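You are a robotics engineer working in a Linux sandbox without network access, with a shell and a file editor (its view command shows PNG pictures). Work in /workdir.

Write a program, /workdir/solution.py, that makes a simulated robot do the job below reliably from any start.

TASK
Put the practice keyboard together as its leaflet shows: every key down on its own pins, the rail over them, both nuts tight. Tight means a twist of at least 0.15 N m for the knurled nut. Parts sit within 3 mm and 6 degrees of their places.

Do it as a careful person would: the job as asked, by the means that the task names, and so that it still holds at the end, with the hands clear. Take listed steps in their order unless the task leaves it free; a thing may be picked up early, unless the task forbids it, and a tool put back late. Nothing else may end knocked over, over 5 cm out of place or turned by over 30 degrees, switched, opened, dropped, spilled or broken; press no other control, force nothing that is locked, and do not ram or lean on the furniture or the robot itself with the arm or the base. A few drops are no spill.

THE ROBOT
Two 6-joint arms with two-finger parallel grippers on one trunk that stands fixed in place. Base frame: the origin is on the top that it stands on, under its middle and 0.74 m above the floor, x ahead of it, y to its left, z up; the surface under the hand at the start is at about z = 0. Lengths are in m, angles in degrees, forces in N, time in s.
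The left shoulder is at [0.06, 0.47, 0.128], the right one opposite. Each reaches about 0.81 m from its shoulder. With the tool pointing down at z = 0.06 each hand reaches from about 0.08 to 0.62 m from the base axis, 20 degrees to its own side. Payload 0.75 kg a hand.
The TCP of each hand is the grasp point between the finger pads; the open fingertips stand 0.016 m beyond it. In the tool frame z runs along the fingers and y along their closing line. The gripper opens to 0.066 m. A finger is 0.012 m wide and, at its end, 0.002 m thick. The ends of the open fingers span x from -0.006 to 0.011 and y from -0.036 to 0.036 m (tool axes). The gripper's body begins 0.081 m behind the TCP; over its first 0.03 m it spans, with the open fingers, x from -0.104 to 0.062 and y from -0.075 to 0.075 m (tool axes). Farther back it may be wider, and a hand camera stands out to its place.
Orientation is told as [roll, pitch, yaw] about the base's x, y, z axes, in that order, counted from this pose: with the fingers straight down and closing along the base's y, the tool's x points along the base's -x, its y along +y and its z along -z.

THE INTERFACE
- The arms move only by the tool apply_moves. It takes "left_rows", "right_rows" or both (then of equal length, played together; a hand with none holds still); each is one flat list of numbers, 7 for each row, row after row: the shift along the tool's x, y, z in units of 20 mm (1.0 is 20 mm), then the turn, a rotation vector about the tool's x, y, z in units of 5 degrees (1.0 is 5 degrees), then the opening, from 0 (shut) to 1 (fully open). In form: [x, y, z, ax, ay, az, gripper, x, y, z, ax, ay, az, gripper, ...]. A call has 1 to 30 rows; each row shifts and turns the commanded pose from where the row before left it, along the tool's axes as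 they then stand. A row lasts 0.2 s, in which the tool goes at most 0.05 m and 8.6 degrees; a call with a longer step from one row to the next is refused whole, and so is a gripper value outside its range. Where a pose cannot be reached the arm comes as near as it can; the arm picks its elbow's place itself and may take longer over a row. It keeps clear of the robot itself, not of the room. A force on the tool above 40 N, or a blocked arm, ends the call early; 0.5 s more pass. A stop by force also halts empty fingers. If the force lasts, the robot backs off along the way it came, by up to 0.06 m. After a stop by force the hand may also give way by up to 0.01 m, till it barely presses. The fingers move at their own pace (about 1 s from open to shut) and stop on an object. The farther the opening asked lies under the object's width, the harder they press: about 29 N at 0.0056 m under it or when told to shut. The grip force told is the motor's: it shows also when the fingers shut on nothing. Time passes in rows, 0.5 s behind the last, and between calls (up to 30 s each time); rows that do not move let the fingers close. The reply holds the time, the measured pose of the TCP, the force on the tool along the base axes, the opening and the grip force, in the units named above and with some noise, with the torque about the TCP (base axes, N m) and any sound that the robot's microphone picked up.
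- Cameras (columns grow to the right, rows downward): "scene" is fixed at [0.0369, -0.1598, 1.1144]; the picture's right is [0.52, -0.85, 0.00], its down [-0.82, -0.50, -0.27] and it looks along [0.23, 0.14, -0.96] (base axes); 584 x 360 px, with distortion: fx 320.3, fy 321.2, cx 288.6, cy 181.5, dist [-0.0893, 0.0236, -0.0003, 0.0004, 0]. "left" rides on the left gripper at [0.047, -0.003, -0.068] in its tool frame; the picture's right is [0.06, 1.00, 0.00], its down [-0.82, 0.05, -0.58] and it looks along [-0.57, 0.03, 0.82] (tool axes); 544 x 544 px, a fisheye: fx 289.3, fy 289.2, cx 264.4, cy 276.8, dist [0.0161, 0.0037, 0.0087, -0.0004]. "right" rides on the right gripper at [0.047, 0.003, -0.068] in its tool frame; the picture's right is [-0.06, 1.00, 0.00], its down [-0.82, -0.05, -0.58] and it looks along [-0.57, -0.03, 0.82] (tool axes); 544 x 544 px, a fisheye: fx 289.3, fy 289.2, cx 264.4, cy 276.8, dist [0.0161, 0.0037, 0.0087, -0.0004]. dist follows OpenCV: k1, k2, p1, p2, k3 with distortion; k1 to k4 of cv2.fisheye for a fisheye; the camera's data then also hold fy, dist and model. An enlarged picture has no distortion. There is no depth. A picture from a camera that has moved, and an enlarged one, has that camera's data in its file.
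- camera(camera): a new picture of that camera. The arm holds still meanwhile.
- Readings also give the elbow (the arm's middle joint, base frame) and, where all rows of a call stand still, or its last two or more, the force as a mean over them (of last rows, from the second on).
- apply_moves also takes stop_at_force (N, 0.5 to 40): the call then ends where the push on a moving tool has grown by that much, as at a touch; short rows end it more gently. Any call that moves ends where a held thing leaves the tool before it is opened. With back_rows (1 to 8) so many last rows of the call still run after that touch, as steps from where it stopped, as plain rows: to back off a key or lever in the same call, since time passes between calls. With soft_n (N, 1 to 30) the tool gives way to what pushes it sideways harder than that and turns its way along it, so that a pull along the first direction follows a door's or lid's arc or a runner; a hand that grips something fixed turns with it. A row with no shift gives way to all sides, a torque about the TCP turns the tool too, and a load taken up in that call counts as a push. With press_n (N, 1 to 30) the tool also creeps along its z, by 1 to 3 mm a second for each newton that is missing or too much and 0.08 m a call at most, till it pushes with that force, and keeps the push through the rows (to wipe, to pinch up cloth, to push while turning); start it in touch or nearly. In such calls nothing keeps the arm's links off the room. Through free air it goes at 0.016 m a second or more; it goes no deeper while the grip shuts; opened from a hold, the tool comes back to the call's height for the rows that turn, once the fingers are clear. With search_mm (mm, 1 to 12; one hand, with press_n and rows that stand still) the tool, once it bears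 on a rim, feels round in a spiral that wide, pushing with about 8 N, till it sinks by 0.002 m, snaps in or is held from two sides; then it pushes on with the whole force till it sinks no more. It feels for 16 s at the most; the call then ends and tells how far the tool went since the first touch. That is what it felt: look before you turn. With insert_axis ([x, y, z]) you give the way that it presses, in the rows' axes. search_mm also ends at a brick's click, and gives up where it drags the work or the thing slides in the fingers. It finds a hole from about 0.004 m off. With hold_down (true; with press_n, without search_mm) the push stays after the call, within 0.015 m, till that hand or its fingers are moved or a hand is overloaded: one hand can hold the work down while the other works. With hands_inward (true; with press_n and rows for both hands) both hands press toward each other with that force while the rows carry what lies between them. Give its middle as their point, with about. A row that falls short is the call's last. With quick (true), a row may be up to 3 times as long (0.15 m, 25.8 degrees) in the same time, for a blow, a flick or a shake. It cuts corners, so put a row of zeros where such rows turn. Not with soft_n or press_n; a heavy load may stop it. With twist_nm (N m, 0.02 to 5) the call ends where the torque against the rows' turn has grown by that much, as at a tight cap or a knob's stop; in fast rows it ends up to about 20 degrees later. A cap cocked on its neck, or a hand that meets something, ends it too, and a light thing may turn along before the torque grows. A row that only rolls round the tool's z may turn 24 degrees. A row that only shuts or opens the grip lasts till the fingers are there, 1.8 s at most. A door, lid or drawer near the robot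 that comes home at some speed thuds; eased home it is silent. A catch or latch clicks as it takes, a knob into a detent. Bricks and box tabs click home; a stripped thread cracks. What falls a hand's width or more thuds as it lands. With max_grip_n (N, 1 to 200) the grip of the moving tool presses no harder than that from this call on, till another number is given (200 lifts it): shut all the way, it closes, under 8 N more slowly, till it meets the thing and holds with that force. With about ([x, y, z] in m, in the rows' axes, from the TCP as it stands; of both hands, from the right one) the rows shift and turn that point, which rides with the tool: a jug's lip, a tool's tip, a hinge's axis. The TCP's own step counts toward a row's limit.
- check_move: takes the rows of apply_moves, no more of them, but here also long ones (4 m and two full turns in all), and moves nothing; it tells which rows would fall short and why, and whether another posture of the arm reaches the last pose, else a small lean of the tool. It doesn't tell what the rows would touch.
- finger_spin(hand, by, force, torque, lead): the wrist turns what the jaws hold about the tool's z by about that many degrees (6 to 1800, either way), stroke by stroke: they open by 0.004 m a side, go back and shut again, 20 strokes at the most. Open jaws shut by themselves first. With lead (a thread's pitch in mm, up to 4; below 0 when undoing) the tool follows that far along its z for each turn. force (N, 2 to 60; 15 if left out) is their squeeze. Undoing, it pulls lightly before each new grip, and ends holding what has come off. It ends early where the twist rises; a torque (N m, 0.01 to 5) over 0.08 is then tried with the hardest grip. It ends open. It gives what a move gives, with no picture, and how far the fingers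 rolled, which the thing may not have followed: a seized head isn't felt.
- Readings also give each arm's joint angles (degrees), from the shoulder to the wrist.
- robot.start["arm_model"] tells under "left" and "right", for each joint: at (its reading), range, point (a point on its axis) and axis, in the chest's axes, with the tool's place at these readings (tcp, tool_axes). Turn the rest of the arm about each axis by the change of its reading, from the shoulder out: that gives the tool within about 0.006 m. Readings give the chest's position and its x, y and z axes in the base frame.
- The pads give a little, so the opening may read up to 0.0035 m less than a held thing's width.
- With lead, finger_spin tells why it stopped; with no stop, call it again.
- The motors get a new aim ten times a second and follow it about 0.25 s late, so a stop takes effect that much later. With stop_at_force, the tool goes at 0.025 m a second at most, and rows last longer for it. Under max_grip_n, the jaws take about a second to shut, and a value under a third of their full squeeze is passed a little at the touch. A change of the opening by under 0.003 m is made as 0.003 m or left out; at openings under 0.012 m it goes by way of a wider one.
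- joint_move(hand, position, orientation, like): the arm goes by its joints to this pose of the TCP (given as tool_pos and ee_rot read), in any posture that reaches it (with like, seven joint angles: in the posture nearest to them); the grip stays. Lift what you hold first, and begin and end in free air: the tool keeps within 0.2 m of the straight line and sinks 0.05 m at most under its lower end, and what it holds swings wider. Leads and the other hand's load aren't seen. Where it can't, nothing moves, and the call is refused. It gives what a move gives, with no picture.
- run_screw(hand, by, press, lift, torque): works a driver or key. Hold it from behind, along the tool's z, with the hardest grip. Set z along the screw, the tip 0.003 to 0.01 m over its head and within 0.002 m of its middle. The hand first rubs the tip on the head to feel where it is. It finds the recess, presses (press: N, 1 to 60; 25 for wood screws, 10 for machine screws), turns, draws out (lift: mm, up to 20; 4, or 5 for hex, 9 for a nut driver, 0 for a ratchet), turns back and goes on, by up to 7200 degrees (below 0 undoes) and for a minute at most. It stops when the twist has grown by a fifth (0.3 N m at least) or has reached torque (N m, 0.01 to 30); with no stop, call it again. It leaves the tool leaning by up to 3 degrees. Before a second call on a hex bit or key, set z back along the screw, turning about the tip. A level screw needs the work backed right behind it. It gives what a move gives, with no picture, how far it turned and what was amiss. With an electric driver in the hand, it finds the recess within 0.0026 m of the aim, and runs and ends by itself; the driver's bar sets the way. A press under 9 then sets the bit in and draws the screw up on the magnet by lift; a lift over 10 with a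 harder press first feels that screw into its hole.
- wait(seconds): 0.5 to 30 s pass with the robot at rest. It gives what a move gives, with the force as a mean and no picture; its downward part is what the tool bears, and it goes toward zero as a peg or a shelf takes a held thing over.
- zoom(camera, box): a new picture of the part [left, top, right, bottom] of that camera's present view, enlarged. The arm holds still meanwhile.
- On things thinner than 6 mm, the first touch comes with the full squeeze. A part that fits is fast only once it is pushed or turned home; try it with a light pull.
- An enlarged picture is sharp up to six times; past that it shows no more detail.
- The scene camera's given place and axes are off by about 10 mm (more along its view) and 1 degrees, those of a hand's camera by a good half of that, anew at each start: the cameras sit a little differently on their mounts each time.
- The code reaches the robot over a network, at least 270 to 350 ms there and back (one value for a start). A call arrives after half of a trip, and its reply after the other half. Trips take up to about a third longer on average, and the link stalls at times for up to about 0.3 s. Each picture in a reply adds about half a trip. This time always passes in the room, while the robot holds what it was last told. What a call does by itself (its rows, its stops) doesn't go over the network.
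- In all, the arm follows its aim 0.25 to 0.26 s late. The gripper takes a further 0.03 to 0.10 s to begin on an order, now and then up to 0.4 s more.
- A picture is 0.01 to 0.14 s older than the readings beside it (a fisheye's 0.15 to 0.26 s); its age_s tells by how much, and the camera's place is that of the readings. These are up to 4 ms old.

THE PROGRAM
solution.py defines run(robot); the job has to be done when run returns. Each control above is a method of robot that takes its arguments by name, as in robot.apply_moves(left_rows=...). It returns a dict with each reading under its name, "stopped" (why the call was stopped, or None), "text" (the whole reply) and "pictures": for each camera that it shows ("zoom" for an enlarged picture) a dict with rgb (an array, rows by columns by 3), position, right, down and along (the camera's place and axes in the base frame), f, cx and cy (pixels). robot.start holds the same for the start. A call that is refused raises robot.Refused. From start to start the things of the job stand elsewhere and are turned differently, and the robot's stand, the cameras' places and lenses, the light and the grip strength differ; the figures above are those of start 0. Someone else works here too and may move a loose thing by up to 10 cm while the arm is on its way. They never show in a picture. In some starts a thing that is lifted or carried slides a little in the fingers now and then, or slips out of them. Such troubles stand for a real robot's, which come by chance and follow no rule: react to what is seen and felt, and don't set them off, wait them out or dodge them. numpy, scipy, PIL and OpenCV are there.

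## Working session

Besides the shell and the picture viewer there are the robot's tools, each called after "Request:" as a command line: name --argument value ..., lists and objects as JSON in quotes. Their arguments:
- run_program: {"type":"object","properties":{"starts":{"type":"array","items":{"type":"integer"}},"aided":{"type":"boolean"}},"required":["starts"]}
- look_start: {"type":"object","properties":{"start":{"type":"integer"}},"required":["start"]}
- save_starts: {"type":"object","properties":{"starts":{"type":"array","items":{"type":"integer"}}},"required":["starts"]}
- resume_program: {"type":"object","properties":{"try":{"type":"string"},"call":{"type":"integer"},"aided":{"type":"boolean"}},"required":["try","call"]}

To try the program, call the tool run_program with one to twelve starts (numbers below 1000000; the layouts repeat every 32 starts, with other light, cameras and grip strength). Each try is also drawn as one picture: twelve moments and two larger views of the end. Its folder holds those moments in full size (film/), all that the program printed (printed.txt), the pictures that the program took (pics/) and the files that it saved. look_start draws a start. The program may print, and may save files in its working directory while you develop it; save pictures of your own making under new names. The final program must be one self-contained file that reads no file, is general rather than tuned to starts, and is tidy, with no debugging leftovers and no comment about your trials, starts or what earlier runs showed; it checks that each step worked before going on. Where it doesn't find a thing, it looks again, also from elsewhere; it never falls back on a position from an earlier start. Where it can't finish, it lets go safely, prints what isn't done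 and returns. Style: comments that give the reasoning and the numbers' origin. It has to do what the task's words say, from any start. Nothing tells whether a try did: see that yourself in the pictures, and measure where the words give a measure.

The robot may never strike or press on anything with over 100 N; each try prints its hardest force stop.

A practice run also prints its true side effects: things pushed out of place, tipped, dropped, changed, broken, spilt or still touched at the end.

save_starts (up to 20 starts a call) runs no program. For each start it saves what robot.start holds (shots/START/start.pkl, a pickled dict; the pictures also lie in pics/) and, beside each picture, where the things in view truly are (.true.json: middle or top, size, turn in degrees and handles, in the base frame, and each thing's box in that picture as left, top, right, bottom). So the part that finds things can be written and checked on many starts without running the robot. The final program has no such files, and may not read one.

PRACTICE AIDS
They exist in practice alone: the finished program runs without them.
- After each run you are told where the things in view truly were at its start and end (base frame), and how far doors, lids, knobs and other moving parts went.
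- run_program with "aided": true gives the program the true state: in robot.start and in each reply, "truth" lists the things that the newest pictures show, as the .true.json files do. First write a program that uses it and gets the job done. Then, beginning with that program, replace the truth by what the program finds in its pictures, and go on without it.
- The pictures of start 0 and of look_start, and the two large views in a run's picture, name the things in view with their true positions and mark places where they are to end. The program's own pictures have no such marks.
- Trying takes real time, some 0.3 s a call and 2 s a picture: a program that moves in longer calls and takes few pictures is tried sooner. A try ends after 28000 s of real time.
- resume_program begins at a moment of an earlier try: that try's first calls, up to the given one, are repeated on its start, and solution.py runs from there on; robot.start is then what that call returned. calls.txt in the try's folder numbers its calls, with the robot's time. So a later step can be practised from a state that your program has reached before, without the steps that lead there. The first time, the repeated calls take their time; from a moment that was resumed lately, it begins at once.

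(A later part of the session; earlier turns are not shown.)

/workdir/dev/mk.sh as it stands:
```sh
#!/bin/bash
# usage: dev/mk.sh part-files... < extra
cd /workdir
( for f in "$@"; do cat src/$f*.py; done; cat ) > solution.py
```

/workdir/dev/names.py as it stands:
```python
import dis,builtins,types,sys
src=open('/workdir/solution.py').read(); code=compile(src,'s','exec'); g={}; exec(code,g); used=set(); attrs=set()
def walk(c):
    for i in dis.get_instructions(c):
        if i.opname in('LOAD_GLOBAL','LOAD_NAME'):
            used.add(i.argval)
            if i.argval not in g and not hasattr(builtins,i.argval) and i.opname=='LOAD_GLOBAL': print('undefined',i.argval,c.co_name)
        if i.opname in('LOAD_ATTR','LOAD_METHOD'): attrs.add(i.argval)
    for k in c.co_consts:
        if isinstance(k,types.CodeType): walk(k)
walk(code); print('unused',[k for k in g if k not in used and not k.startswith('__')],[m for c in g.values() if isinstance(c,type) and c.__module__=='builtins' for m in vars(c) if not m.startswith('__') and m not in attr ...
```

```bash
cd /workdir; cat src/1* src/2* src/3* src/4*
```

```text
"""Puts the practice keyboard together in its leaflet's order: 8 white keys, 5 sharps, the rail, 2 nuts.

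The hand cameras survey the table, and both arms are calibrated on pictures of the key bed. Every part is found by
laying a model's edges on the pictures: before it is taken, in the fingers, over its pins or studs, and once more
after it is let go. What has been moved or has fallen is looked for again, set upright, and taken anew.

Lengths are in mm and angles in degrees throughout; a pose is a 4x4 matrix.
"""
from contextlib import suppress
from functools import lru_cache
from itertools import product

import cv2
import numpy as np
from numpy.linalg import norm
from scipy.ndimage import minimum_filter1d
from scipy.optimize import least_squares
from scipy.spatial import ConvexHull
from scipy.spatial.transform import Rotation

RAD = np.pi / 180


# ---------------------------------------------------------------- poses

def shift(x=0., y=0., z=0.):
    T = np.eye(4)
    T[:3, 3] = x, y, z
    return T


def turn(axis, deg):
    i, j = {'x': (1, 2), 'y': (2, 0), 'z': (0, 1)}[axis]
    T = np.eye(4)
    T[i, i] = T[j, j] = np.cos(deg * RAD)
    T[j, i] = np.sin(deg * RAD)
    T[i, j] = -T[j, i]
    return T


def inv(T):
    U = np.eye(4)
    U[:3, :3] = T[:3, :3].T
    U[:3, 3] = -T[:3, :3].T @ T[:3, 3]
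    return U


def nudge(v):
    """The pose with shift v[:3] and rotation vector v[3:]."""
    T = shift(*v[:3])
    T[:3, :3] = cv2.Rodrigues(np.asarray(v[3:], float) * RAD)[0]
    return T


def gap(A, B):
    """Shift and rotation vector that lead from pose A to pose B, in A's axes."""
    T = inv(A) @ B
    return np.r_[T[:3, 3], Rotation.from_matrix(T[:3, :3]).as_rotvec() / RAD]


def moved(T, points):
    return np.asarray(points, float) @ T[:3, :3].T + T[:3, 3]


def unit(vectors):
    return vectors / norm(vectors, axis=-1, keepdims=True)


def yaw_of(T):
    return np.arctan2(T[1, 0], T[0, 0]) / RAD


def roll_of(T):
    """Which way up a part lies: 0 is upright, 90 and 270 are its sides."""
    return round(np.arctan2(-T[2, 0], T[2, 2]) / RAD / 90) % 4 * 90


def flat(x, y, yaw, z=0.):
    return shift(x, y, z) @ turn('z', yaw)


def levelled(T):
    return flat(*T[:2, 3], yaw_of(T))


def tool_pose(place, yaw=0., pitch=0., roll=0.):
    """Tool pose as the robot tells it: all angles zero is fingers straight down."""
    return flat(*place[:2], yaw, place[2]) @ turn('y', pitch) @ turn('x', roll) @ turn('y', 180)


# ---------------------------------------------------------------- kinematics
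# Link sizes and joint ranges are those of robot.start["arm_model"]. The joints are
# waist, shoulder, elbow, forearm roll, wrist pitch and wrist roll.

SIGN = {'left': 1, 'right': -1}
SHOULDER = {side: np.array([60, 470 * s, 128.1]) for side, s in SIGN.items()}
ELBOW_AHEAD, UPPER_ARM, FOREARM, HAND = 59.55, 300., 300., 199.7


def forward(side, q):
    return (shift(*SHOULDER[side]) @ turn('z', q[0]) @ turn('y', q[1]) @ shift(ELBOW_AHEAD, 0, UPPER_ARM)
            @ turn('y', q[2] - 90) @ shift(FOREARM) @ turn('x', q[3]) @ turn('y', q[4]) @ shift(HAND)
            @ turn('x', q[5]) @ turn('y', 90))


def inverse(side, T):
    """Joint angles with elbow up and wrist bent down. Beyond its length the arm comes out straight."""
    wrist = T[:3, 3] - HAND * T[:3, 2] - SHOULDER[side]
    upper = np.hypot(ELBOW_AHEAD, UPPER_ARM)
    far = np.clip(norm(wrist), 10, upper + FOREARM - 1e-6)
    lean = np.arctan2(ELBOW_AHEAD, UPPER_ARM) / RAD
    waist = np.arctan2(wrist[1], wrist[0]) / RAD
    shoulder = (np.arctan2(np.hypot(*wrist[:2]), wrist[2])
                - np.arccos((upper**2 + far**2 - FOREARM**2) / (2 * upper * far))) / RAD - lean
    elbow = 180 - np.arccos((upper**2 + FOREARM**2 - far**2) / (2 * upper * FOREARM)) / RAD + lean
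    M = inv(turn('z', waist) @ turn('y', shoulder + elbow - 90)) @ T @ turn('y', -90)
    return np.array([waist, shoulder, elbow, np.arctan2(M[1, 0], -M[2, 0]) / RAD,
                     np.arccos(np.clip(M[0, 0], -1, 1)) / RAD, np.arctan2(M[0, 1], M[0, 2]) / RAD])


# ---------------------------------------------------------------- models of the parts
# Sizes are measured on the kit. Colours are its usual RGB; only their ratios are used.

COLOUR = dict(table=(205, 135, 78), plate=(175, 110, 70), felt=(85, 135, 80), cloth=(170, 58, 62),
              wood=(245, 220, 150), ivory=(255, 255, 245), ebony=(58, 50, 47), lead=(150, 138, 115),
              steel=(215, 210, 205), chrome=(215, 210, 205), hole=(60, 35, 20), slate=(75, 75, 77),
              black=(25, 25, 25), unknown=(np.nan,) * 3,
              red=(245, 85, 75), orange=(255, 165, 75), yellow=(255, 235, 90), green=(115, 205, 85),
              teal=(70, 200, 180), blue=(85, 135, 220), purple=(185, 100, 200), pink=(255, 190, 210))
SHADE = 0.65        # light comes from above, so sides are this much darker
NOTES = ['red', 'orange', 'yellow', 'green', 'teal', 'blue', 'purple', 'pink']
KEYS = NOTES + ['sharp']


def box(colour, x, y, z):
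    return colour, (x, y, z), False


def disc(colour, x, y, radius, z):
    return colour, ((x - radius, x + radius), (y - radius, y + radius), z), True


def about(middle, width):
    return middle - width / 2, middle + width / 2


class Shape:
    """Boxes and upright discs, with points and directions sampled along their edges."""

    def __init__(self, parts, step=2.5):
        self.parts = parts
        self.colour = np.array([COLOUR[part[0]] for part in parts], float)
        # Chrome sides mirror the table.
        self.shaded = np.where([[part[0] == 'chrome'] for part in parts], COLOUR['table'], SHADE * self.colour)
        self.box = np.array([part[1] for part in parts], float)
        self.round = np.array([part[2] for part in parts])
        self.bounds = np.array([self.box[..., 0].min(0), self.box[..., 1].max(0)])
        self.middle, self.size = self.bounds.mean(0), self.bounds[1] - self.bounds[0]
        points, tangents = [], []
        for span, is_round in zip(self.box, self.round):
            size = span[:, 1] - span[:, 0]
            levels = span[2][int(size[2] < 2):]     # a thin layer has one outline only
            if is_round:
                a = np.linspace(0, 2 * np.pi, int(5 * size[0] / step) + 4, endpoint=False)
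                rim = span[:2].mean(1) + size[0] / 2 * np.c_[np.cos(a), np.sin(a)]
                points += [np.c_[rim, z + 0 * a] for z in levels]
                tangents += [np.c_[-np.sin(a), np.cos(a), 0 * a]] * len(levels)
                continue
            for axis in np.flatnonzero(size >= 3):
                along = np.linspace(*span[axis], max(2, int(size[axis] / step)) + 2)[1:-1]
                lines = [span[0], span[1], levels]
                lines[axis] = along
                points.append(np.stack(np.meshgrid(*lines), -1).reshape(-1, 3))
                tangents.append(np.tile(np.eye(3)[axis], (len(points[-1]), 1)))
        self.points, self.tangents = np.vstack(points), np.vstack(tangents)

    def distance(self, points):
        """How far each point is from the shape."""
        beyond = np.maximum(self.box[..., 0] - points[..., None, :], points[..., None, :] - self.box[..., 1])
        return norm(np.maximum(beyond, 0), axis=-1).min(-1)

    def lie(self, roll):
        """Its pose at rest on the table when rolled about its length: on the facet of its hull under its middle."""
        corners = [(x, y, z) for xs, ys, zs in self.box for x in xs for y in ys for z in zs]
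        facets = ConvexHull(moved(turn('y', roll), corners)).equations
        facets = facets[facets[:, 2] < -0.5]
        *normal, offset = facets[np.argmin(facets @ turn('y', roll) @ np.r_[self.middle, 1] / facets[:, 2])]
        return shift(z=-offset) @ nudge(np.r_[0, 0, 0, np.cross(normal, [0, 0, -1]) / RAD]) @ turn('y', roll)

    def cast(self, T, eye, rays):
        """Depth and colour where rays first meet the shape at pose T."""
        origin, rays = moved(inv(T), eye), rays @ T[:3, :3]
        with np.errstate(all='ignore'):
            t = (self.box - origin[:, None]).astype(np.float32) / rays[:, None, :, None].astype(np.float32)
            near, far = np.minimum(t[..., 0], t[..., 1]), np.maximum(t[..., 0], t[..., 1])
            enter, leave = near.max(2), far.min(2)
            spans = self.box[self.round]
            centre, radius = spans[:, :2].mean(2) - origin[:2], (spans[:, 0, 1] - spans[:, 0, 0]) / 2
            square = (rays[:, :2]**2).sum(1)[:, None]
            middle = rays[:, :2] @ centre.T / square
            half = np.sqrt(middle**2 - ((centre**2).sum(1) - radius**2) / square)
            enter[:, self.round] = np.maximum(enter[:, self.round], middle - half)
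            leave[:, self.round] = np.minimum(leave[:, self.round], middle + half)
            enter = np.where((enter < leave) & (enter > 0), enter, np.inf)
            first = enter.argmin(1)
            depth, near = (a[np.arange(len(rays)), first] for a in (enter, near))
            outward = (origin + depth[:, None] * rays - self.box[first].mean(2)) * [1, 1, 0]
            normal = np.where(depth[:, None] > near.max(1, keepdims=True), unit(outward),
                              -np.sign(rays) * np.eye(3)[near.argmax(1)])
        return depth, np.where(normal @ T[2, :3, None] > 0.5, self.colour[first], self.shaded[first])


def cast(scene, eye, rays):
    """Depth and colour where rays first meet a list of (shape, pose)."""
    depth, colour = np.full(len(rays), np.inf), np.full((len(rays), 3), np.nan)
    for shape, T in scene:
        with np.errstate(all='ignore'):     # only rays that meet the shape's bounding box are worth casting
            t = (shape.bounds - moved(inv(T), eye))[:, None] / (rays @ T[:3, :3])
        near = np.flatnonzero(np.maximum(np.minimum(*t).max(1), 0) < np.minimum(np.maximum(*t).min(1), depth))
        if len(near):
            d, c = shape.cast(T, eye, rays[near])
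            nearer = d < depth[near]
            depth[near[nearer]], colour[near[nearer]] = d[nearer], c[nearer]
    return depth, colour


class Group:
    """A list of (shape, pose) that is matched and fitted as one shape."""

    def __init__(self, members):
        self.members = members
        self.points = np.vstack([moved(T, shape.points) for shape, T in members])
        self.tangents = np.vstack([shape.tangents @ T[:3, :3].T for shape, T in members])
        self.bounds = np.array([self.points.min(0) - 1, self.points.max(0) + 1])

    def cast(self, T, eye, rays):
        return cast([(shape, T @ U) for shape, U in self.members], eye, rays)


# The bed's frame: origin under its middle, x to the player's right, y from the front to the back.
PLATE, STUD_X, STUD_Y, POST_TOP, STUD_TOP = 12., 108., 31.3, 49., 75.
PIN_Y, PIN_TOP, KEY_SEAT = 9.3, 46.3, 24.
HEAD_X = dict(zip(NOTES, -82.25 + 23.5 * np.arange(8)))
PIN_X = dict(zip(NOTES, (-86.95, -58.75, -30.55, -16.79, 10.07, 36.93, 63.79, 82.25)))
SHARP_X = (-72.85, -44.65, -3.36, 23.5, 50.36)
TAIL_WIDTH = dict(zip(NOTES, (13, 13, 13, 12.3, 12.3, 12.3, 12.3, 22.4)))

TABLE = Shape([box('table', (-2000, 2000), (-2000, 2000), (-20, 0))], step=1000)
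BED = Shape([box('plate', (-120, 120), (-119, 119), (0, PLATE)),
             box('ivory', (-94, 94), (-117, -104), (PLATE, PLATE + 0.1)),
             box('felt', (-95, 95), (-95, -32.8), (PLATE, PLATE + 1)),
             box('cloth', (-95, 95), about(PIN_Y, 7.8), (PLATE, 23)),
             box('felt', (-95, 95), (84.5, 107), (PLATE, 22.6))]
            + [box('plate', about(x, 20.5), about(STUD_Y, 25), (PLATE, POST_TOP)) for x in (-STUD_X, STUD_X)]
            + [disc('steel', x, STUD_Y, 3, (POST_TOP, STUD_TOP)) for x in (-STUD_X, STUD_X)]
            + [box(note, about(HEAD_X[note], 20), (-115.8, -105.1), (PLATE, PLATE + 0.2)) for note in NOTES])
# The three rows of pins, made wide enough not to get between the corners of a finger unnoticed.
PIN_ROWS = Shape([box('steel', (-90, 90), about(y, 14), (PLATE, top))
                  for y, top in ((-80.7, 29), (-40.7, 29), (PIN_Y, PIN_TOP))])


def white_key(note, dot):
    """A key's frame lies like the bed's, with its origin at the lower end of the balance hole."""
    x = HEAD_X[note] - PIN_X[note]
    head, tail = about(x, 22.4 + GLARE), about(0, TAIL_WIDTH[note] + GLARE)
    return Shape([box('wood', tail, (-62.5, 99.6), (0, WOOD)), box('wood', head, (-111.9, -62.5), (0, WOOD)),
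                  box('ivory', tail, (-62.5, -8.3), (WOOD, IVORY)), box('ivory', head, (-111.9, -62.5), (WOOD, IVORY)),
                  disc(dot, x, DOT_Y, 7.9, (IVORY, IVORY + 0.1)), disc('lead', 0, 84.7, 4.3, (WOOD, WOOD + 0.1)), HOLE])


GLARE = 0.3     # pale things look this much wider than they are, and dark ones narrower
WOOD, IVORY, EBONY, DOT_Y = 15.5, 16.9, 27.4, -94.9
HOLE = box('hole', (-2.2, 2.2), (-3.5, 2.2), (WOOD, WOOD + 0.1))
# The D's head is in the middle of where the others' are, and wood is about the mean of the dots' colours.
ANY_WHITE = white_key('orange', 'wood')
SHAPES = {note: white_key(note, note) for note in NOTES}
SHAPES['sharp'] = Shape([box('wood', about(0, 11.5 + GLARE), (-61, 99.6), (0, WOOD)),
                         box('ebony', about(0, 10), (-60.6, -9.3), (WOOD, EBONY)),
                         disc('lead', 0, 84.7, 3.8, (WOOD, WOOD + 0.1)), HOLE])
SHAPES['rail'] = Shape([box('slate', about(0, 22 - GLARE), about(0, 240 - GLARE), (0, 12))]
                       + [disc('black', 0, y, 3.85, (12, 12.1)) for y in (-STUD_X, STUD_X)])
SHAPES['nut'] = Shape([disc('chrome', 0, 0, 8, (0, 4)), disc('chrome', 0, 0, 12.5, (4, 14)),
                       disc('hole', 0, 0, 3, (-0.1, 14.1))], step=1.5)


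def fingers(opening):
    """The fingers in the tool's frame, as steps that widen, and draw apart, toward the gripper's body."""
    steps = [((-6, 7), (0, 4), (6, 16)), ((-8, 10), (0, 9), (-6, 6)), ((-10, 13), (1, 14), (-18, -6)),
             ((-12, 17), (2.5, 20), (-32, -18)), ((-14, 20), (4, 24), (-46, -32)), ((-16, 16), (6, 60), (-80, -46)),
             ((16, 28), (11, 60), (-80, -46))]
    return Shape([box('unknown', x, sorted(s * (opening / 2 + np.array(y))), z) for x, y, z in steps for s in (-1, 1)]
                 + [box('unknown', (-104, 30), (-75, 75), (-111, -75))], step=20)


# ---------------------------------------------------------------- pictures

class View:
    """A fisheye or enlarged picture with the camera's pose, and the fingers that stand in its way."""

    def __init__(self, picture, arm, q):
        self.rgb = np.asarray(picture['rgb'], np.float32)
        self.size = np.array(self.rgb.shape[1::-1])
        self.focal = np.array([picture['f'], picture.get('fy', picture['f'])])
        self.centre = np.array([picture['cx'], picture['cy']])
        self.fisheye = picture['dist'] if picture.get('model') == 'fisheye' else None
        self.arm, self.q, self.fingers = arm, q, fingers(arm.width)
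        self.renewed()

    def renewed(self):
        """The view with its place reckoned from the arm's errors as they are known now."""
< truncated lines 311-542 >
...for that. It is then lifted all the same.
        back[1] = min(back[1], -LOOSEN[1])
        back = np.where(SIDEWAYS | (back > 0), 1, -1) * np.maximum(abs(back), LOOSEN)
        lag = self.lag.copy()
        for attempt in range(10):
            off = abs(self.q - goal) > slack * CLOSE
            # The longer it takes, the more it will do that the joints' errors just cancel at the fingertips.
            miss = moved(self.tool, [0, 0, TIP]) - moved(T, [0, 0, TIP])
            if abs(miss[2]) < 2.5 and (not off.any() or np.hypot(*miss[:2]) < 0.2 * slack * attempt):
                break
            if miss[2] > 8 and attempt > 1:
                self.lag = lag
                raise Trouble('the hand has come down on something')
            self.follow([np.where(off | ~SIDEWAYS, goal + s * back, self.q) for s in (1, 1, *EASE)])

    def anchor(self):
        """Rows only shift the commanded pose, which the robot also changes by itself. A joint move sets it anew."""
        T = forward(self.side, self.command)
        angles = Rotation.from_matrix((T @ turn('y', 180))[:3, :3]).as_euler('xyz', degrees=True)
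        before = self.q  # DBG
        try:  # DBG
            self.note(self.robot.joint_move(hand=self.side, position=(T[:3, 3] / 1000).tolist(), orientation=angles.tolist(), like=list(self.reply[self.side + '_joint angles'])))  # DBG
            self.adrift = False  # DBG
            if abs(self.q - before).max() > 0.3: print('   anchor', self.side, self.q - before)  # DBG
        except self.robot.Refused as e: print('ANCHOR refused', e)  # DBG
        return  # DBG
        with suppress(self.robot.Refused):
            self.note(self.robot.joint_move(hand=self.side, position=(T[:3, 3] / 1000).tolist(),
                                            orientation=angles.tolist(),
                                            like=list(self.reply[self.side + '_joint angles'])))
            self.adrift = False

    def grip(self, opening):
        self.opening = opening
        self.play([self.command])

    def rise(self):
        """The turn of the shoulder alone that lifts the tool by a millimetre."""
        shoulder = np.eye(6)[1]
        return shoulder / (self.true_tool(self.q + shoulder, self.errors) - self.tool)[2, 3]

    def lift(self, height, pace=15.):
        q = self.joints_for(shift(z=height) @ self.tool)
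        if q[2] < 25 or q[4] > 124:     # the elbow or the wrist would run out of range
            q = self.q + height * self.rise()
        self.go(self.true_tool(q, self.errors), pace)
        if self.adrift:
            self.anchor()

    def look(self):
        return View(self.robot.camera(camera=self.side)['pictures'][self.side], self, self.q)

# ---------------------------------------------------------------- finding things from above

CELL = 2.
GRID = np.stack(np.meshgrid(np.arange(-100, 760, CELL), np.arange(-800, 800, CELL), indexing='ij'), -1)


def table_colour(view):
    """The brown that fills most of a picture. Colours are taken relative to it, which cancels the light."""
    r, g, b = (pixels := view.rgb[::4, ::4].reshape(-1, 3)).T
    brown = pixels[(g > 0.52 * r) & (g < 0.82 * r) & (b < 0.8 * g) & (r > 70)]
    return np.percentile(brown, 60, axis=0) if len(brown) > 200 else np.array(COLOUR['table'], float)


def from_above(view, height):
    """The picture laid on a level plane, and how steeply it sees each cell (0: not at all)."""
    points = np.dstack([GRID, np.full(GRID.shape[:2], height)])
    pixels = view.project(points)
    coarse = np.stack(np.meshgrid(*[np.arange(2., n, 4) for n in view.size]), -1)
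    hidden = np.isfinite(view.expect([], coarse.reshape(-1, 2))[0]).reshape(coarse.shape[:2])
    hidden = cv2.dilate(hidden.astype(np.uint8), np.ones((5, 5)))
    hidden = cv2.remap(hidden, *(pixels / 4).astype(np.float32).transpose(2, 0, 1), cv2.INTER_NEAREST)
    rays = view.pose[:3, 3] - points
    steep = rays[..., 2] / norm(rays, axis=2)
    return view.at(pixels) / table_colour(view), steep * (view.inside(pixels) & (hidden == 0) & (steep > 0.4))


def mosaic(views, height):
    """Each cell from the view that sees it most steeply; unseen cells pass for bare table."""
    image, best = np.ones(GRID.shape[:2] + (3,), np.float32), np.zeros(GRID.shape[:2])
    for view in views:
        colours, steep = from_above(view, height)
        better = steep > best
        image[better], best[better] = colours[better], steep[better]
    return image


def tint(relative):
    """Two colour ratios, which shadows leave alone, and a little of the brightness. Bare table gives zeros."""
    red, green, blue = np.moveaxis(np.log(relative + 0.02), -1, 0)
    # Limited to ivory's values, or a few cells of bright colour would outweigh a whole key.
    return np.dstack([2 * (green - red), blue - red, 0.4 * green]).clip(-1, 1).astype(np.float32)


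def template(shape):
    """A shape's tint from above with a rim of table, and where the first cell is in the shape's frame."""
    low, high = shape.bounds[:, :2]
    rim = 10
    x, y = (np.arange(a - rim, b + rim + 1, CELL) for a, b in zip(low, high))
    eye = np.array([0.01, 0.01, 5000])
    rays = np.stack(np.meshgrid(x, y, 0, indexing='ij'), -1).reshape(-1, 3) - eye
    depth, colour = shape.cast(np.eye(4), eye, rays / eye[2])
    colour = np.where(np.isfinite(depth)[:, None], colour / COLOUR['table'], 1)
    return cv2.blur(tint(colour.reshape(len(x), len(y), 3)), (2, 2)), np.array([x[0], y[0]]) - CELL / 2


def matches(image, shape, count=1, step=4):
    """Where an upright shape best matches a mosaic: (correlation, pose), the best first."""
    pattern, corner = template(shape)
    seen = np.argwhere((image != 1).any(2))
    outline = cv2.convexHull(seen.astype(np.int32))[:, 0] * CELL + GRID[0, 0]
    # A little noise keeps the faint grain of the table from matching anything.
    image = tint(image) + np.random.default_rng(0).normal(0, 0.06, image.shape).astype(np.float32)
    found = []
    for yaw in range(0, 360, step):
        R = turn('z', yaw)[:2, :2]
        low, high = (outline @ R).min(0) - 30, (outline @ R).max(0) + 30
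        size = np.maximum((high - low) / CELL, pattern.shape[:2]).astype(int)
        warp = np.c_[R[::-1, ::-1], ((R @ low - GRID[0, 0]) / CELL)[::-1]]
        turned = cv2.warpAffine(image, warp, tuple(size[::-1]), flags=cv2.INTER_LINEAR | cv2.WARP_INVERSE_MAP,
                                borderMode=cv2.BORDER_REPLICATE)
        score = cv2.matchTemplate(turned, pattern, cv2.TM_CCOEFF_NORMED)
        peaks = np.argwhere((score == cv2.dilate(score, np.ones((9, 9)))) & (score > 0.35))
        found += [(score[tuple(cell)], flat(*R @ (low + CELL * cell - corner), yaw)) for cell in peaks]
    best = []
    for score, T in sorted(found, key=lambda match: -match[0]):
        if len(best) < count and all(shape.distance(moved(inv(U) @ T, shape.middle)) > 6 for _, U in best):
            best.append((score, T))
    return best


def end_for_end(shape, T):
    middle = moved(T, shape.middle)
    return shift(*middle) @ turn('z', 180) @ shift(*-middle) @ T


def erase(image, scene):
    """Paints known things out of a mosaic, so that they can't be taken for others."""
    for shape, T in scene:
        (x0, y0, z0), (x1, y1, z1) = shape.bounds + [[-4], [4]]
        corners = moved(T, [(x, y, z) for x in (x0, x1) for y in (y0, y1) for z in (z0, z1)])
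        cells = np.rint((corners[:, :2] - GRID[0, 0]) / CELL).astype(np.int32)
        cv2.fillConvexPoly(image, cv2.convexHull(cells[:, ::-1].copy()), (1.001,) * 3)


def best_views(views, shape, T, count):
    """The views that show the most of a shape, and from the closest."""
    def worth(view):
        points = moved(T, shape.points[::10])
        pixels = view.project(points)
        seen = view.inside(pixels) & np.isinf(view.expect([], pixels)[0])
        return np.sum(seen / norm(points - view.pose[:3, 3], axis=1)**2)

    return sorted(views, key=worth, reverse=True)[:count]


def dot_likeness(views, note, T):
    """Cosine between a note's colour and that of a key's dot, both as steps from the white beside it.

    A dot that doesn't show tells nothing, and gets a middling value.
    """
    angles = np.arange(16) * np.pi / 8
    ring, x = np.c_[np.cos(angles), np.sin(angles), 0 * angles], HEAD_X[note] - PIN_X[note]
    # The letter takes up the dot's inner 5 mm.
    rings = moved(T, [6.3 * ring + (x, DOT_Y, IVORY), 5 * ring + (x, DOT_Y + 20, IVORY)])
    for view in sorted(views, key=lambda view: norm(view.pose[:3, 3] - rings[0, 0])):
        pixels = view.project(rings)
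        if (unit(view.pose[:3, 3] - rings[0, 0]) @ T[:3, 2] > 0.45 and view.inside(pixels).all()
                and np.isinf(view.expect([], pixels.reshape(-1, 2))[0]).all()):
            seen = contrast(*np.median(view.at(pixels), 1))
            return seen @ unit(contrast(np.array(COLOUR[note]), np.array(COLOUR['ivory']))) / (norm(seen) + 0.02)
    return 0.7


def pivoted(angle):
    """A turn about the line between the pads, in the tool's frame."""
    return shift(z=TIP / 2) @ turn('y', angle) @ shift(z=-TIP / 2)


def tracked(before, view, pose):
    """A key's pose in the hand, from how its hole and its lead have shifted since an earlier picture. None: unmoved.

    The camera rides with the hand, so unlike the key's outline this doesn't depend on what lies behind it.
    """
    strips = [[[(x, middle + y, WOOD) for y in np.arange(-12, 12, 0.4)] for x in (-1.5, 0, 1.5)] for middle in (-4, 84)]

    def slopes(view, poses):
        pixels = view.project(np.array([moved(view.tool @ T, strips) for T in poses]))
        colours = np.log(view.at(pixels.reshape(-1, 60, 2)) + 20).reshape(-1, 2, 3, 60, 3).mean(2)
        return colours[:, :, 3:] - colours[:, :, :-3]

    motions = np.array([(0, 0), *product(np.arange(-35, 35, 0.5), np.arange(-4, 4, 0.4))])
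    poses = [pivoted(angle) @ pose @ shift(y=slide) for angle, slide in motions]
    old, new = slopes(before, [pose]), slopes(view, poses)
    # 1 is a perfect match. A lead that is lost in the glare gives 0 everywhere.
    alike = 2 * (old * new).sum((2, 3)) / ((old**2 + new**2).sum((2, 3)) + 0.1)
    best = np.argmax(alike.sum(1) - abs(motions) @ [0.01, 0.08] - 0.15 * motions.any(1))
    print('   track', motions[best], alike[best], alike[0])  # DBG
    return poses[best] if best and alike[0, 0] < 0.88 else None


def slot_filled(views, T):
    """Between its neighbours a sharp has few clear edges. It is there if its tail is as pale as theirs."""
    points, shares = moved(T, [[(x, y, WOOD) for y in range(10, 75, 4)] for x in (-13, 0, 13)]), []
    for view in views:
        pixels = view.project(points)
        shows = (view.inside(pixels) & np.isinf(view.expect([], pixels.reshape(-1, 2))[0]).reshape(3, -1))
        left, tail, right = view.at(pixels).sum(2) * shows
        if (shows := shows[1] & (shows[0] | shows[2])).sum() > 4:
            shares.append(np.median(tail[shows] / np.maximum(left, right)[shows]))
    print('  slot', np.array(shares))  # DBG
    return min(shares, default=0) > 0.75


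# ---------------------------------------------------------------- finding things that lie anyhow

def unexplained(view, scene, shape):
    """For every second pixel: how much better a shape's colours suit it than the known scene's (-1 to 1), and depth."""
    pixels = np.stack(np.meshgrid(*[np.arange(0., n, 2) for n in view.size]), -1)
    depth, colour = view.expect(scene + [(TABLE, np.eye(4))], pixels.reshape(-1, 2))
    seen = tint(view.at(pixels) / table_colour(view))
    known = tint(np.nan_to_num(colour / COLOUR['table'], nan=1).reshape(seen.shape))
    # The known scene may be off by two pixels.
    misfit = np.min([norm(seen - np.roll(known, off, (0, 1)), axis=2) for off in product((-1, 0, 1), repeat=2)], 0)
    palette = shape.colour[np.ptp(shape.box[:, :2], axis=2).max(1) > 20]
    palette = tint(np.r_[palette, SHADE * palette][None] / COLOUR['table'])
    gain = np.clip((misfit - norm(seen[:, :, None] - palette, axis=3).min(2)) / 0.3, -1, 1)
    gain = cv2.GaussianBlur(gain, (0, 0), 1.5)
    # A patch far larger than the shape (a leaflet, the room) tells nothing. A stick fills a third of this window.
    crowd = cv2.blur(np.maximum(gain, 0), (41, 41)) * (1.4 if shape.size[1] > 50 else 3.5)
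    return np.minimum(gain, np.maximum(gain - crowd, 0)), depth.reshape(gain.shape)


def axes(views, scene, shape, allowed, count):
    """Frames whose y lies along a stretch as long as the shape that all views show as unexplained."""
    maps, random = [unexplained(view, scene, shape) for view in views], np.random.default_rng(0)

    def evidence(points):
        total, seen = 0, 0
        for view, (gain, depth) in zip(views, maps):
            pixels = view.project(points)
            cells = tuple(np.moveaxis(np.clip(pixels / 2, 0, view.size // 2 - 1).round().astype(int), -1, 0)[::-1])
            distance = norm(points - view.pose[:3, 3], axis=-1)
            shows = view.inside(pixels) & (distance < np.minimum(depth[cells] - 4, 450))
            total, seen = total + shows * gain[cells], seen + shows
        return total / np.maximum(seen, 3)

    seeds = np.zeros((0, 3))
    for view, (gain, _) in zip(views, maps):
        rays = view.rays(2. * random.permutation(np.argwhere(gain > 0.2)).repeat(4, 0)[:30000, ::-1])
        points = view.pose[:3, 3] + rays * (random.uniform(4, 85, (len(rays), 1)) - view.pose[2, 3]) / rays[:, 2:]
        points = points[evidence(points) > 0.2]
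        seeds = np.r_[seeds, points[allowed(points)]]
    length, found = shape.size[1] - 10, []
    while len(found) < count and len(seeds):
        # Lines through pairs of seeds are bred for a few rounds: the best 40 get 25 jittered offspring each.
        middle, other = random.choice(seeds, (2, 5000))
        way = other - middle + random.normal(0, 1, middle.shape)
        middle = middle + way / 2 * (length > 50)
        for spread in (6, 4, 3, 2, 1, 0):
            way = unit(way)
            line = middle[:, None] + np.linspace(-0.5, 0.5, 21)[:, None] * length * way[:, None]
            score = evidence(line)
            for T in found:
                score[(abs(moved(inv(T), line)) < (14, length / 2 + 10, 14)).all(-1)] = 0
            score = score.mean(1) - (line[..., 2].min(1) < 4) - (abs(way[:, 2]) > 0.4)
            middle, way = (a[np.argsort(-score)[:40]].repeat(25, 0) for a in (middle, way))
            middle += spread * (random.normal(0, 0.6, way.shape) + way * random.normal(0, length / 60, (len(way), 1)))
            way += random.normal(0, spread / length, way.shape)
        (x, y, z), middle = way[0], middle[0]
        if length < 50:
            middle = np.mean([middle, *seeds[norm(seeds - middle, axis=1) < 18]], 0)
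        found.append(shift(*middle) @ turn('z', np.arctan2(-x, y) / RAD) @ turn('x', np.arcsin(z) / RAD))
        seeds = seeds[(abs(moved(inv(found[-1]), seeds)) > (18, length / 2 + 10, 18)).any(1)]
    return found
```

```bash
cd /workdir; cat dev/x2.py | dev/mk.sh 1 2 3 4 5 6 7 8; python3 dev/names.py; cp solution.py /tmp/harness.py; (time OMP_NUM_THREADS=1 python3 dev/mock.py 8 from=12 2:90) 2>&1 | tail -30 | cut -c1-200
```

```text
unused [] []
rail: the held thing left the tool @ 10
The keyboard is together and both nuts are tight. @ 67
cpu 131
t 736.6000000000164

real	2m11.398s
user	2m5.717s
sys	0m4.922s
```

```bash
cd /workdir; cat src/[1-8]_*.py | grep -v '# DBG' > /tmp/final.py; wc -l /tmp/final.py; sed -n 300,560p /tmp/final.py
```

```text
1914 /tmp/final.py
    def __init__(self, picture, arm, q):
        self.rgb = np.asarray(picture['rgb'], np.float32)
        self.size = np.array(self.rgb.shape[1::-1])
        self.focal = np.array([picture['f'], picture.get('fy', picture['f'])])
        self.centre = np.array([picture['cx'], picture['cy']])
        self.fisheye = picture['dist'] if picture.get('model') == 'fisheye' else None
        self.arm, self.q, self.fingers = arm, q, fingers(arm.width)
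        self.renewed()

    def renewed(self):
        """The view with its place reckoned from the arm's errors as they are known now."""
        self.pose = self.arm.true_camera(self.q, self.arm.errors)
        self.tool = self.arm.true_tool(self.q, self.arm.errors)
        return self

    def bend(self, angle):
        return angle * np.polyval(np.r_[self.fisheye[::-1], 1], angle**2)

    def project(self, points):
        X = moved(inv(self.pose), points)
        if self.fisheye is None:
            return self.centre + self.focal * X[..., :2] / np.maximum(X[..., 2:], 1e-3)
        r = norm(X[..., :2], axis=-1, keepdims=True) + 1e-9
        return self.centre + self.focal * X[..., :2] / r * self.bend(np.minimum(np.arctan2(r, X[..., 2:]), 1.6))

    def rays(self, pixels):
        m = (pixels - self.centre) / self.focal
        r = norm(m, axis=1, keepdims=True) + 1e-9
        angles = np.linspace(0, 1.6, 400)
        angle = np.arctan(r) if self.fisheye is None else np.interp(r, self.bend(angles), angles)
        return np.c_[m / r * np.sin(angle), np.cos(angle)] @ self.pose[:3, :3].T

    def inside(self, pixels, margin=4):
        ok = ((pixels >= margin) & (pixels <= self.size - 1 - margin)).all(-1)
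        # The fisheye's corners are black beyond a circle of 300 pixels.
        return ok if self.fisheye is None else ok & (norm(pixels - self.centre, axis=-1) < 300 - margin)

    def at(self, pixels):
        pixels = pixels.astype(np.float32)
        return cv2.remap(self.rgb, pixels[..., 0], pixels[..., 1], cv2.INTER_LINEAR, borderMode=cv2.BORDER_REPLICATE)

    def expect(self, scene, pixels):
        """Depth and colour that a list of (shape, pose) would give at these pixels."""
        return cast(scene + [(self.fingers, self.tool)], self.pose[:3, 3], self.rays(pixels))


def contrast(a, b):
    """Relative colour step from b to a. Brightness counts for a third only, as shadows change it."""
    step = 2 * (a - b) / (a + b + 20)
    return step - 0.65 * step.mean(-1, keepdims=True)


def find_edges(view, shape, T, others, reach):
    """For each visible edge point, the four best colour steps within reach across the edge."""
    points = moved(T, shape.points)
    pixels = view.project(points)
    distance = norm(points - view.pose[:3, 3], axis=1)
    scene = [(shape, T)] + others + [(TABLE, np.eye(4))]
    index = np.flatnonzero(view.inside(pixels))
    index = index[view.expect(scene, pixels[index])[0] > distance[index] - 0.8]
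    points, pixels, scale = points[index], pixels[index], view.focal[0] / distance[index]
    tangent = view.project(points + shape.tangents[index] @ T[:3, :3].T) - pixels
    length = norm(tangent, axis=1)
    tangent /= length[:, None] + 1e-9
    normal = tangent[:, ::-1] * [1, -1]
    wanted = contrast(view.expect(scene, pixels + 1.5 * normal)[1], view.expect(scene, pixels - 1.5 * normal)[1])
    strength = norm(wanted, axis=1)
    usable = (strength > 0.15) & (length > 0.3 * scale)
    if usable.sum() < 8:
        return None
    index, pixels, tangent, normal, wanted, strength, scale = (
        a[usable] for a in (index, pixels, tangent, normal, wanted, strength, scale))

    span = int(np.clip(reach * np.median(scale), 3, 60))
    across = np.arange(-span - 3, span + 3.01, 0.5)
    line = pixels[:, None] + across[:, None] * normal[:, None]
    profile = sum(view.at(line + k * tangent[:, None]) for k in (-1.5, -0.5, 0.5, 1.5)) / 4
    seen = contrast(profile[:, 11:-1], profile[:, 1:-11])
    alike = (seen * wanted[:, None]).sum(2) / strength[:, None]
    cosine = alike / (norm(seen, axis=2) + 0.02)
    score = np.clip(1.5 * alike / strength[:, None], 0, 1) * np.clip((cosine - 0.5) / 0.35, 0, 1)
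    # The edge lies where the slope peaks; a parabola through three samples places it between them.
    slope = norm(profile[:, 7:-3] - profile[:, 3:-7], axis=2)
    a, b, c = slope[:, :-2], slope[:, 1:-1], slope[:, 2:]
    score *= (b >= a) & (b > c) & view.inside(line[:, 6:-6], 2)
    offset = across[6:-6] + 0.25 * np.clip((a - c) / np.minimum(a - 2 * b + c, -1e-6), -1, 1)
    best = np.argsort(-score * np.exp(-0.3 * (offset / span)**2), axis=1)[:, :4]
    return (shape.points[index], pixels, normal, scale,
            np.take_along_axis(offset, best, 1), np.take_along_axis(score, best, 1))


def fit(views, shape, guess, spread, others=(), reaches=(8, 3, 1.2), centre=(0, 0, 0)):
    """Lays a shape's edges on those in some pictures, starting from a guess.

    spread holds the guess's standard deviations at the shape's point centre: across, along, up, and the turns about
    these. Returns the pose, its quality (the share of the edge points that were found), its information matrix, and
    the number of edge points in view.
    """
    spread = np.array(spread, float)[[2, 1, 0, 5, 4, 3] if roll_of(guess) % 180 else slice(6)]
    lever = np.eye(6)
    lever[:3, 3:] = np.cross(np.eye(3), centre).T * RAD
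    T, prior = guess, lever.T @ np.diag(1 / spread**2) @ lever
    for reach in reaches:
        edges = [(view, found) for view in views if (found := find_edges(view, shape, T, list(others), reach))]
        if not edges:
            return guess, 0., prior, 0
        pixels, normal, scale, offset, score = (np.concatenate(a) for a in zip(*(found[1:] for _, found in edges)))

        def across(U):
            seen = np.concatenate([view.project(moved(U, found[0])) for view, found in edges])
            return ((seen - pixels) * normal).sum(1)

        for blur in np.geomspace(reach / 2, reach / 5, 6):
            now = across(T)
            J = np.stack([(across(T @ nudge(d)) - now) / 0.02 for d in 0.02 * np.eye(6)], 1)
            sigma = np.hypot(blur * scale, 0.6)
            miss = offset - now[:, None]
            vote = score * np.exp(-0.5 * (miss / sigma[:, None])**2)
            support = vote.sum(1)
            # Neighbouring points share their errors, so six of them count as one.
            weight = support / (support + 0.15) / sigma**2 / 6
            information = prior + J.T @ (J * weight[:, None])
            pull = J.T @ (weight * (vote * miss).sum(1) / (support + 1e-9)) - prior @ gap(guess, T)
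            T = T @ nudge(np.linalg.solve(information, pull))
    return T, np.mean(support > 0.3), information, len(support)

# ---------------------------------------------------------------- one arm

# The cameras' places on the grippers as the robot gives them.
MOUNT = {'left': nudge([47, -2.74, -68.1, -28.09, -26.46, 83.63]),
         'right': nudge([47, 2.74, -68.1, -26.88, -28.54, 90.21])}
WIDE = 66.
TIP = 16.       # the fingertips stand this far beyond the TCP
SIDEWAYS = np.array([True, False, False, True, False, True])    # joints that rest while the tool goes straight down
STICK = np.array([0.08, 0.1, 0.1, 0.2, 0.1, 0.25])              # a joint doesn't follow smaller changes
CLOSE = np.array([0.07, 0.3, 0.45, 0.15, 0.4, 0.22])            # sideways, each of these is worth half a millimetre
LOOSEN = np.array([0.7, 1., 0.8, 0.7, 0.7, 0.7])                # a move this long surely frees a joint that sticks
EASE = (0.5, 0.2, 0.05, 0.)
LAG_LIMITS = [-1., -3.5, -2.5, -1.2, -2., -1.2], [1., 1.2, 2., 1.2, 2., 1.2]


class Trouble(Exception):
    """A step didn't work, so things have to be looked at anew."""


class Arm:
    """Moves one arm and takes its pictures, with the errors of its joints and camera taken out."""

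    def __init__(self, robot, side):
        self.robot, self.side = robot, side
        self.errors = np.zeros(15)      # six joint offsets, the camera's mount, the arm's base
        self.opening = WIDE
        # How far each joint trails its command when it moves down (first row) or up.
        self.lag = np.array([[-0.1, -1.6, -0.85, -0.2, -0.2, -0.25], [0.1, -0.25, 0., 0.2, 0.2, 0.25]])
        self.note(robot.start)
        self.command, self.adrift = self.q, False

    def note(self, reply):
        self.reply = reply
        roll, pitch, yaw = reply[self.side + '_ee_rot']
        self.q = inverse(self.side, tool_pose(1000 * np.array(reply[self.side + '_tool_pos']), yaw, pitch, roll))
        self.width = 1000 * reply[self.side + '_opening']

    def true_tool(self, q, errors):
        return shift(*errors[12:]) @ forward(self.side, q + errors[:6])

    def true_camera(self, q, errors):
        return self.true_tool(q, errors) @ MOUNT[self.side] @ nudge(errors[6:12])

    @property
    def tool(self):
        return self.true_tool(self.q, self.errors)

    def joints_for(self, T):
        return inverse(self.side, shift(*-self.errors[12:]) @ T) - self.errors[:6]

    def rows(self, start, end):
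        """(row, joint angles after it) for the way between two commands, halved until each step is allowed."""
        step = gap(forward(self.side, start), forward(self.side, end)).round(7)
        # A row may go 50 mm and 8.6 degrees, or roll by 24, and is given in units of 20 mm and 5 degrees.
        most = 22 if abs(step[:5]).max() < 1e-6 else 8
        if norm(step[:3]) < 45 and norm(step[3:]) < most:
            return [([*(step[:3] / 20).tolist(), *(step[3:] / 5).tolist(), self.opening / WIDE], end)]
        return self.rows(start, (start + end) / 2) + self.rows((start + end) / 2, end)

    def play(self, commands, **options):
        """Runs through a list of commanded joint angles."""
        steps = [step for start, end in zip([self.command, *commands], commands) for step in self.rows(start, end)]
        for first in range(0, len(steps), 30):
            rows, ends = zip(*steps[first:first + 30])
            self.note(self.robot.apply_moves(**{self.side + '_rows': sum(rows, [])}, **options))
            self.command = ends[-1]
            # Soft joints trail by 20 mm and 4 degrees at most. Beyond that, the arm has been kept from going there.
            off = gap(forward(self.side, self.command), forward(self.side, self.q))
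            if self.reply['stopped'] or norm(off[:3]) > 35 or norm(off[3:]) > 8:
                self.command, self.adrift = self.q, True
                raise Trouble(self.reply['stopped'] or 'the arm did not follow')

    def follow(self, path, free=True, **options):
        """Goes through a list of joint angles, each joint's command leading by its lag."""
        commands, rest, lead = [], self.q, self.command - self.q
        way, run = np.zeros(6), np.zeros(6)
        for q in path:
            step = q - rest
            moving = (abs(step) > STICK) | (step * way > 0)
            run = np.where(moving, step + run * (step * way > 0), run)
            way, rest = np.sign(run), np.where(moving, q, rest)
            lead = np.where(moving, self.lag[(way > 0).astype(int), np.arange(6)], lead)
            commands.append(rest + lead)
        self.play(commands, **options)
        # What a joint is still short of after a real move, it gets as more lead the next time it goes that way.
        real = (abs(run) > 0.8 * LOOSEN) & free
        self.lag[(way > 0).astype(int)[real], real] += 0.4 * np.clip(rest - self.q, -1, 1)[real]
        self.lag = np.clip(self.lag, *LAG_LIMITS)

    def trace(self, poses, **options):
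        """Moves as from the first pose through the others, but from where it stands, so that idle joints rest."""
        goals = np.array([self.joints_for(T) for T in poses])
        self.follow(self.q + goals - goals[0], False, **options)

    def line(self, q, T, pace=30.):
        """Joint angles along a straight way from q to T. The tool turns as the joints do, so within their range."""
        start, goal = self.true_tool(q, self.errors), self.joints_for(T)
        count = int(max(norm(T[:3, 3] - start[:3, 3]) / pace, abs(goal - q).max() / 5)) + 1
        path = []
        for share in np.arange(1, count + 1) / count:
            U = self.true_tool(q + share * (goal - q), self.errors)
            U[:3, 3] = start[:3, 3] + share * (T[:3, 3] - start[:3, 3])
            between = self.joints_for(U)
            path.append(between if between[2] > 25 else q + share * (goal - q))
        return path

    def go(self, T, pace=30., first=(), free=True):
        """A straight move, after the joint angles in first. It ends gently, so the joints stop where they should."""
        path = [self.q, *first]
        *path, goal = path + self.line(path[-1], T, pace)
        self.follow(path[1:] + [goal + s * (path[-1] - goal) for s in EASE], free)

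    def settle(self, T, slack=1.):
        """Comes down to T afresh until all joints are close to it; small corrections would only stick and slip."""
        goal = self.joints_for(T)
        back = self.joints_for(shift(z=8) @ T) - goal
        # On a stretched arm the shoulder hardly has to move for that. It is then lifted all the same.
        back[1] = min(back[1], -LOOSEN[1])
        back = np.where(SIDEWAYS | (back > 0), 1, -1) * np.maximum(abs(back), LOOSEN)
        lag = self.lag.copy()
        for attempt in range(10):
            off = abs(self.q - goal) > slack * CLOSE
            # The longer it takes, the more it will do that the joints' errors just cancel at the fingertips.
            miss = moved(self.tool, [0, 0, TIP]) - moved(T, [0, 0, TIP])
            if abs(miss[2]) < 2.5 and (not off.any() or np.hypot(*miss[:2]) < 0.2 * slack * attempt):
                break
            if miss[2] > 8 and attempt > 1:
                self.lag = lag
                raise Trouble('the hand has come down on something')
            self.follow([np.where(off | ~SIDEWAYS, goal + s * back, self.q) for s in (1, 1, *EASE)])

    def anchor(self):
        """Rows only shift the commanded pose, which the robot also changes by itself. A joint move sets it anew."""
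        T = forward(self.side, self.command)
        angles = Rotation.from_matrix((T @ turn('y', 180))[:3, :3]).as_euler('xyz', degrees=True)
```

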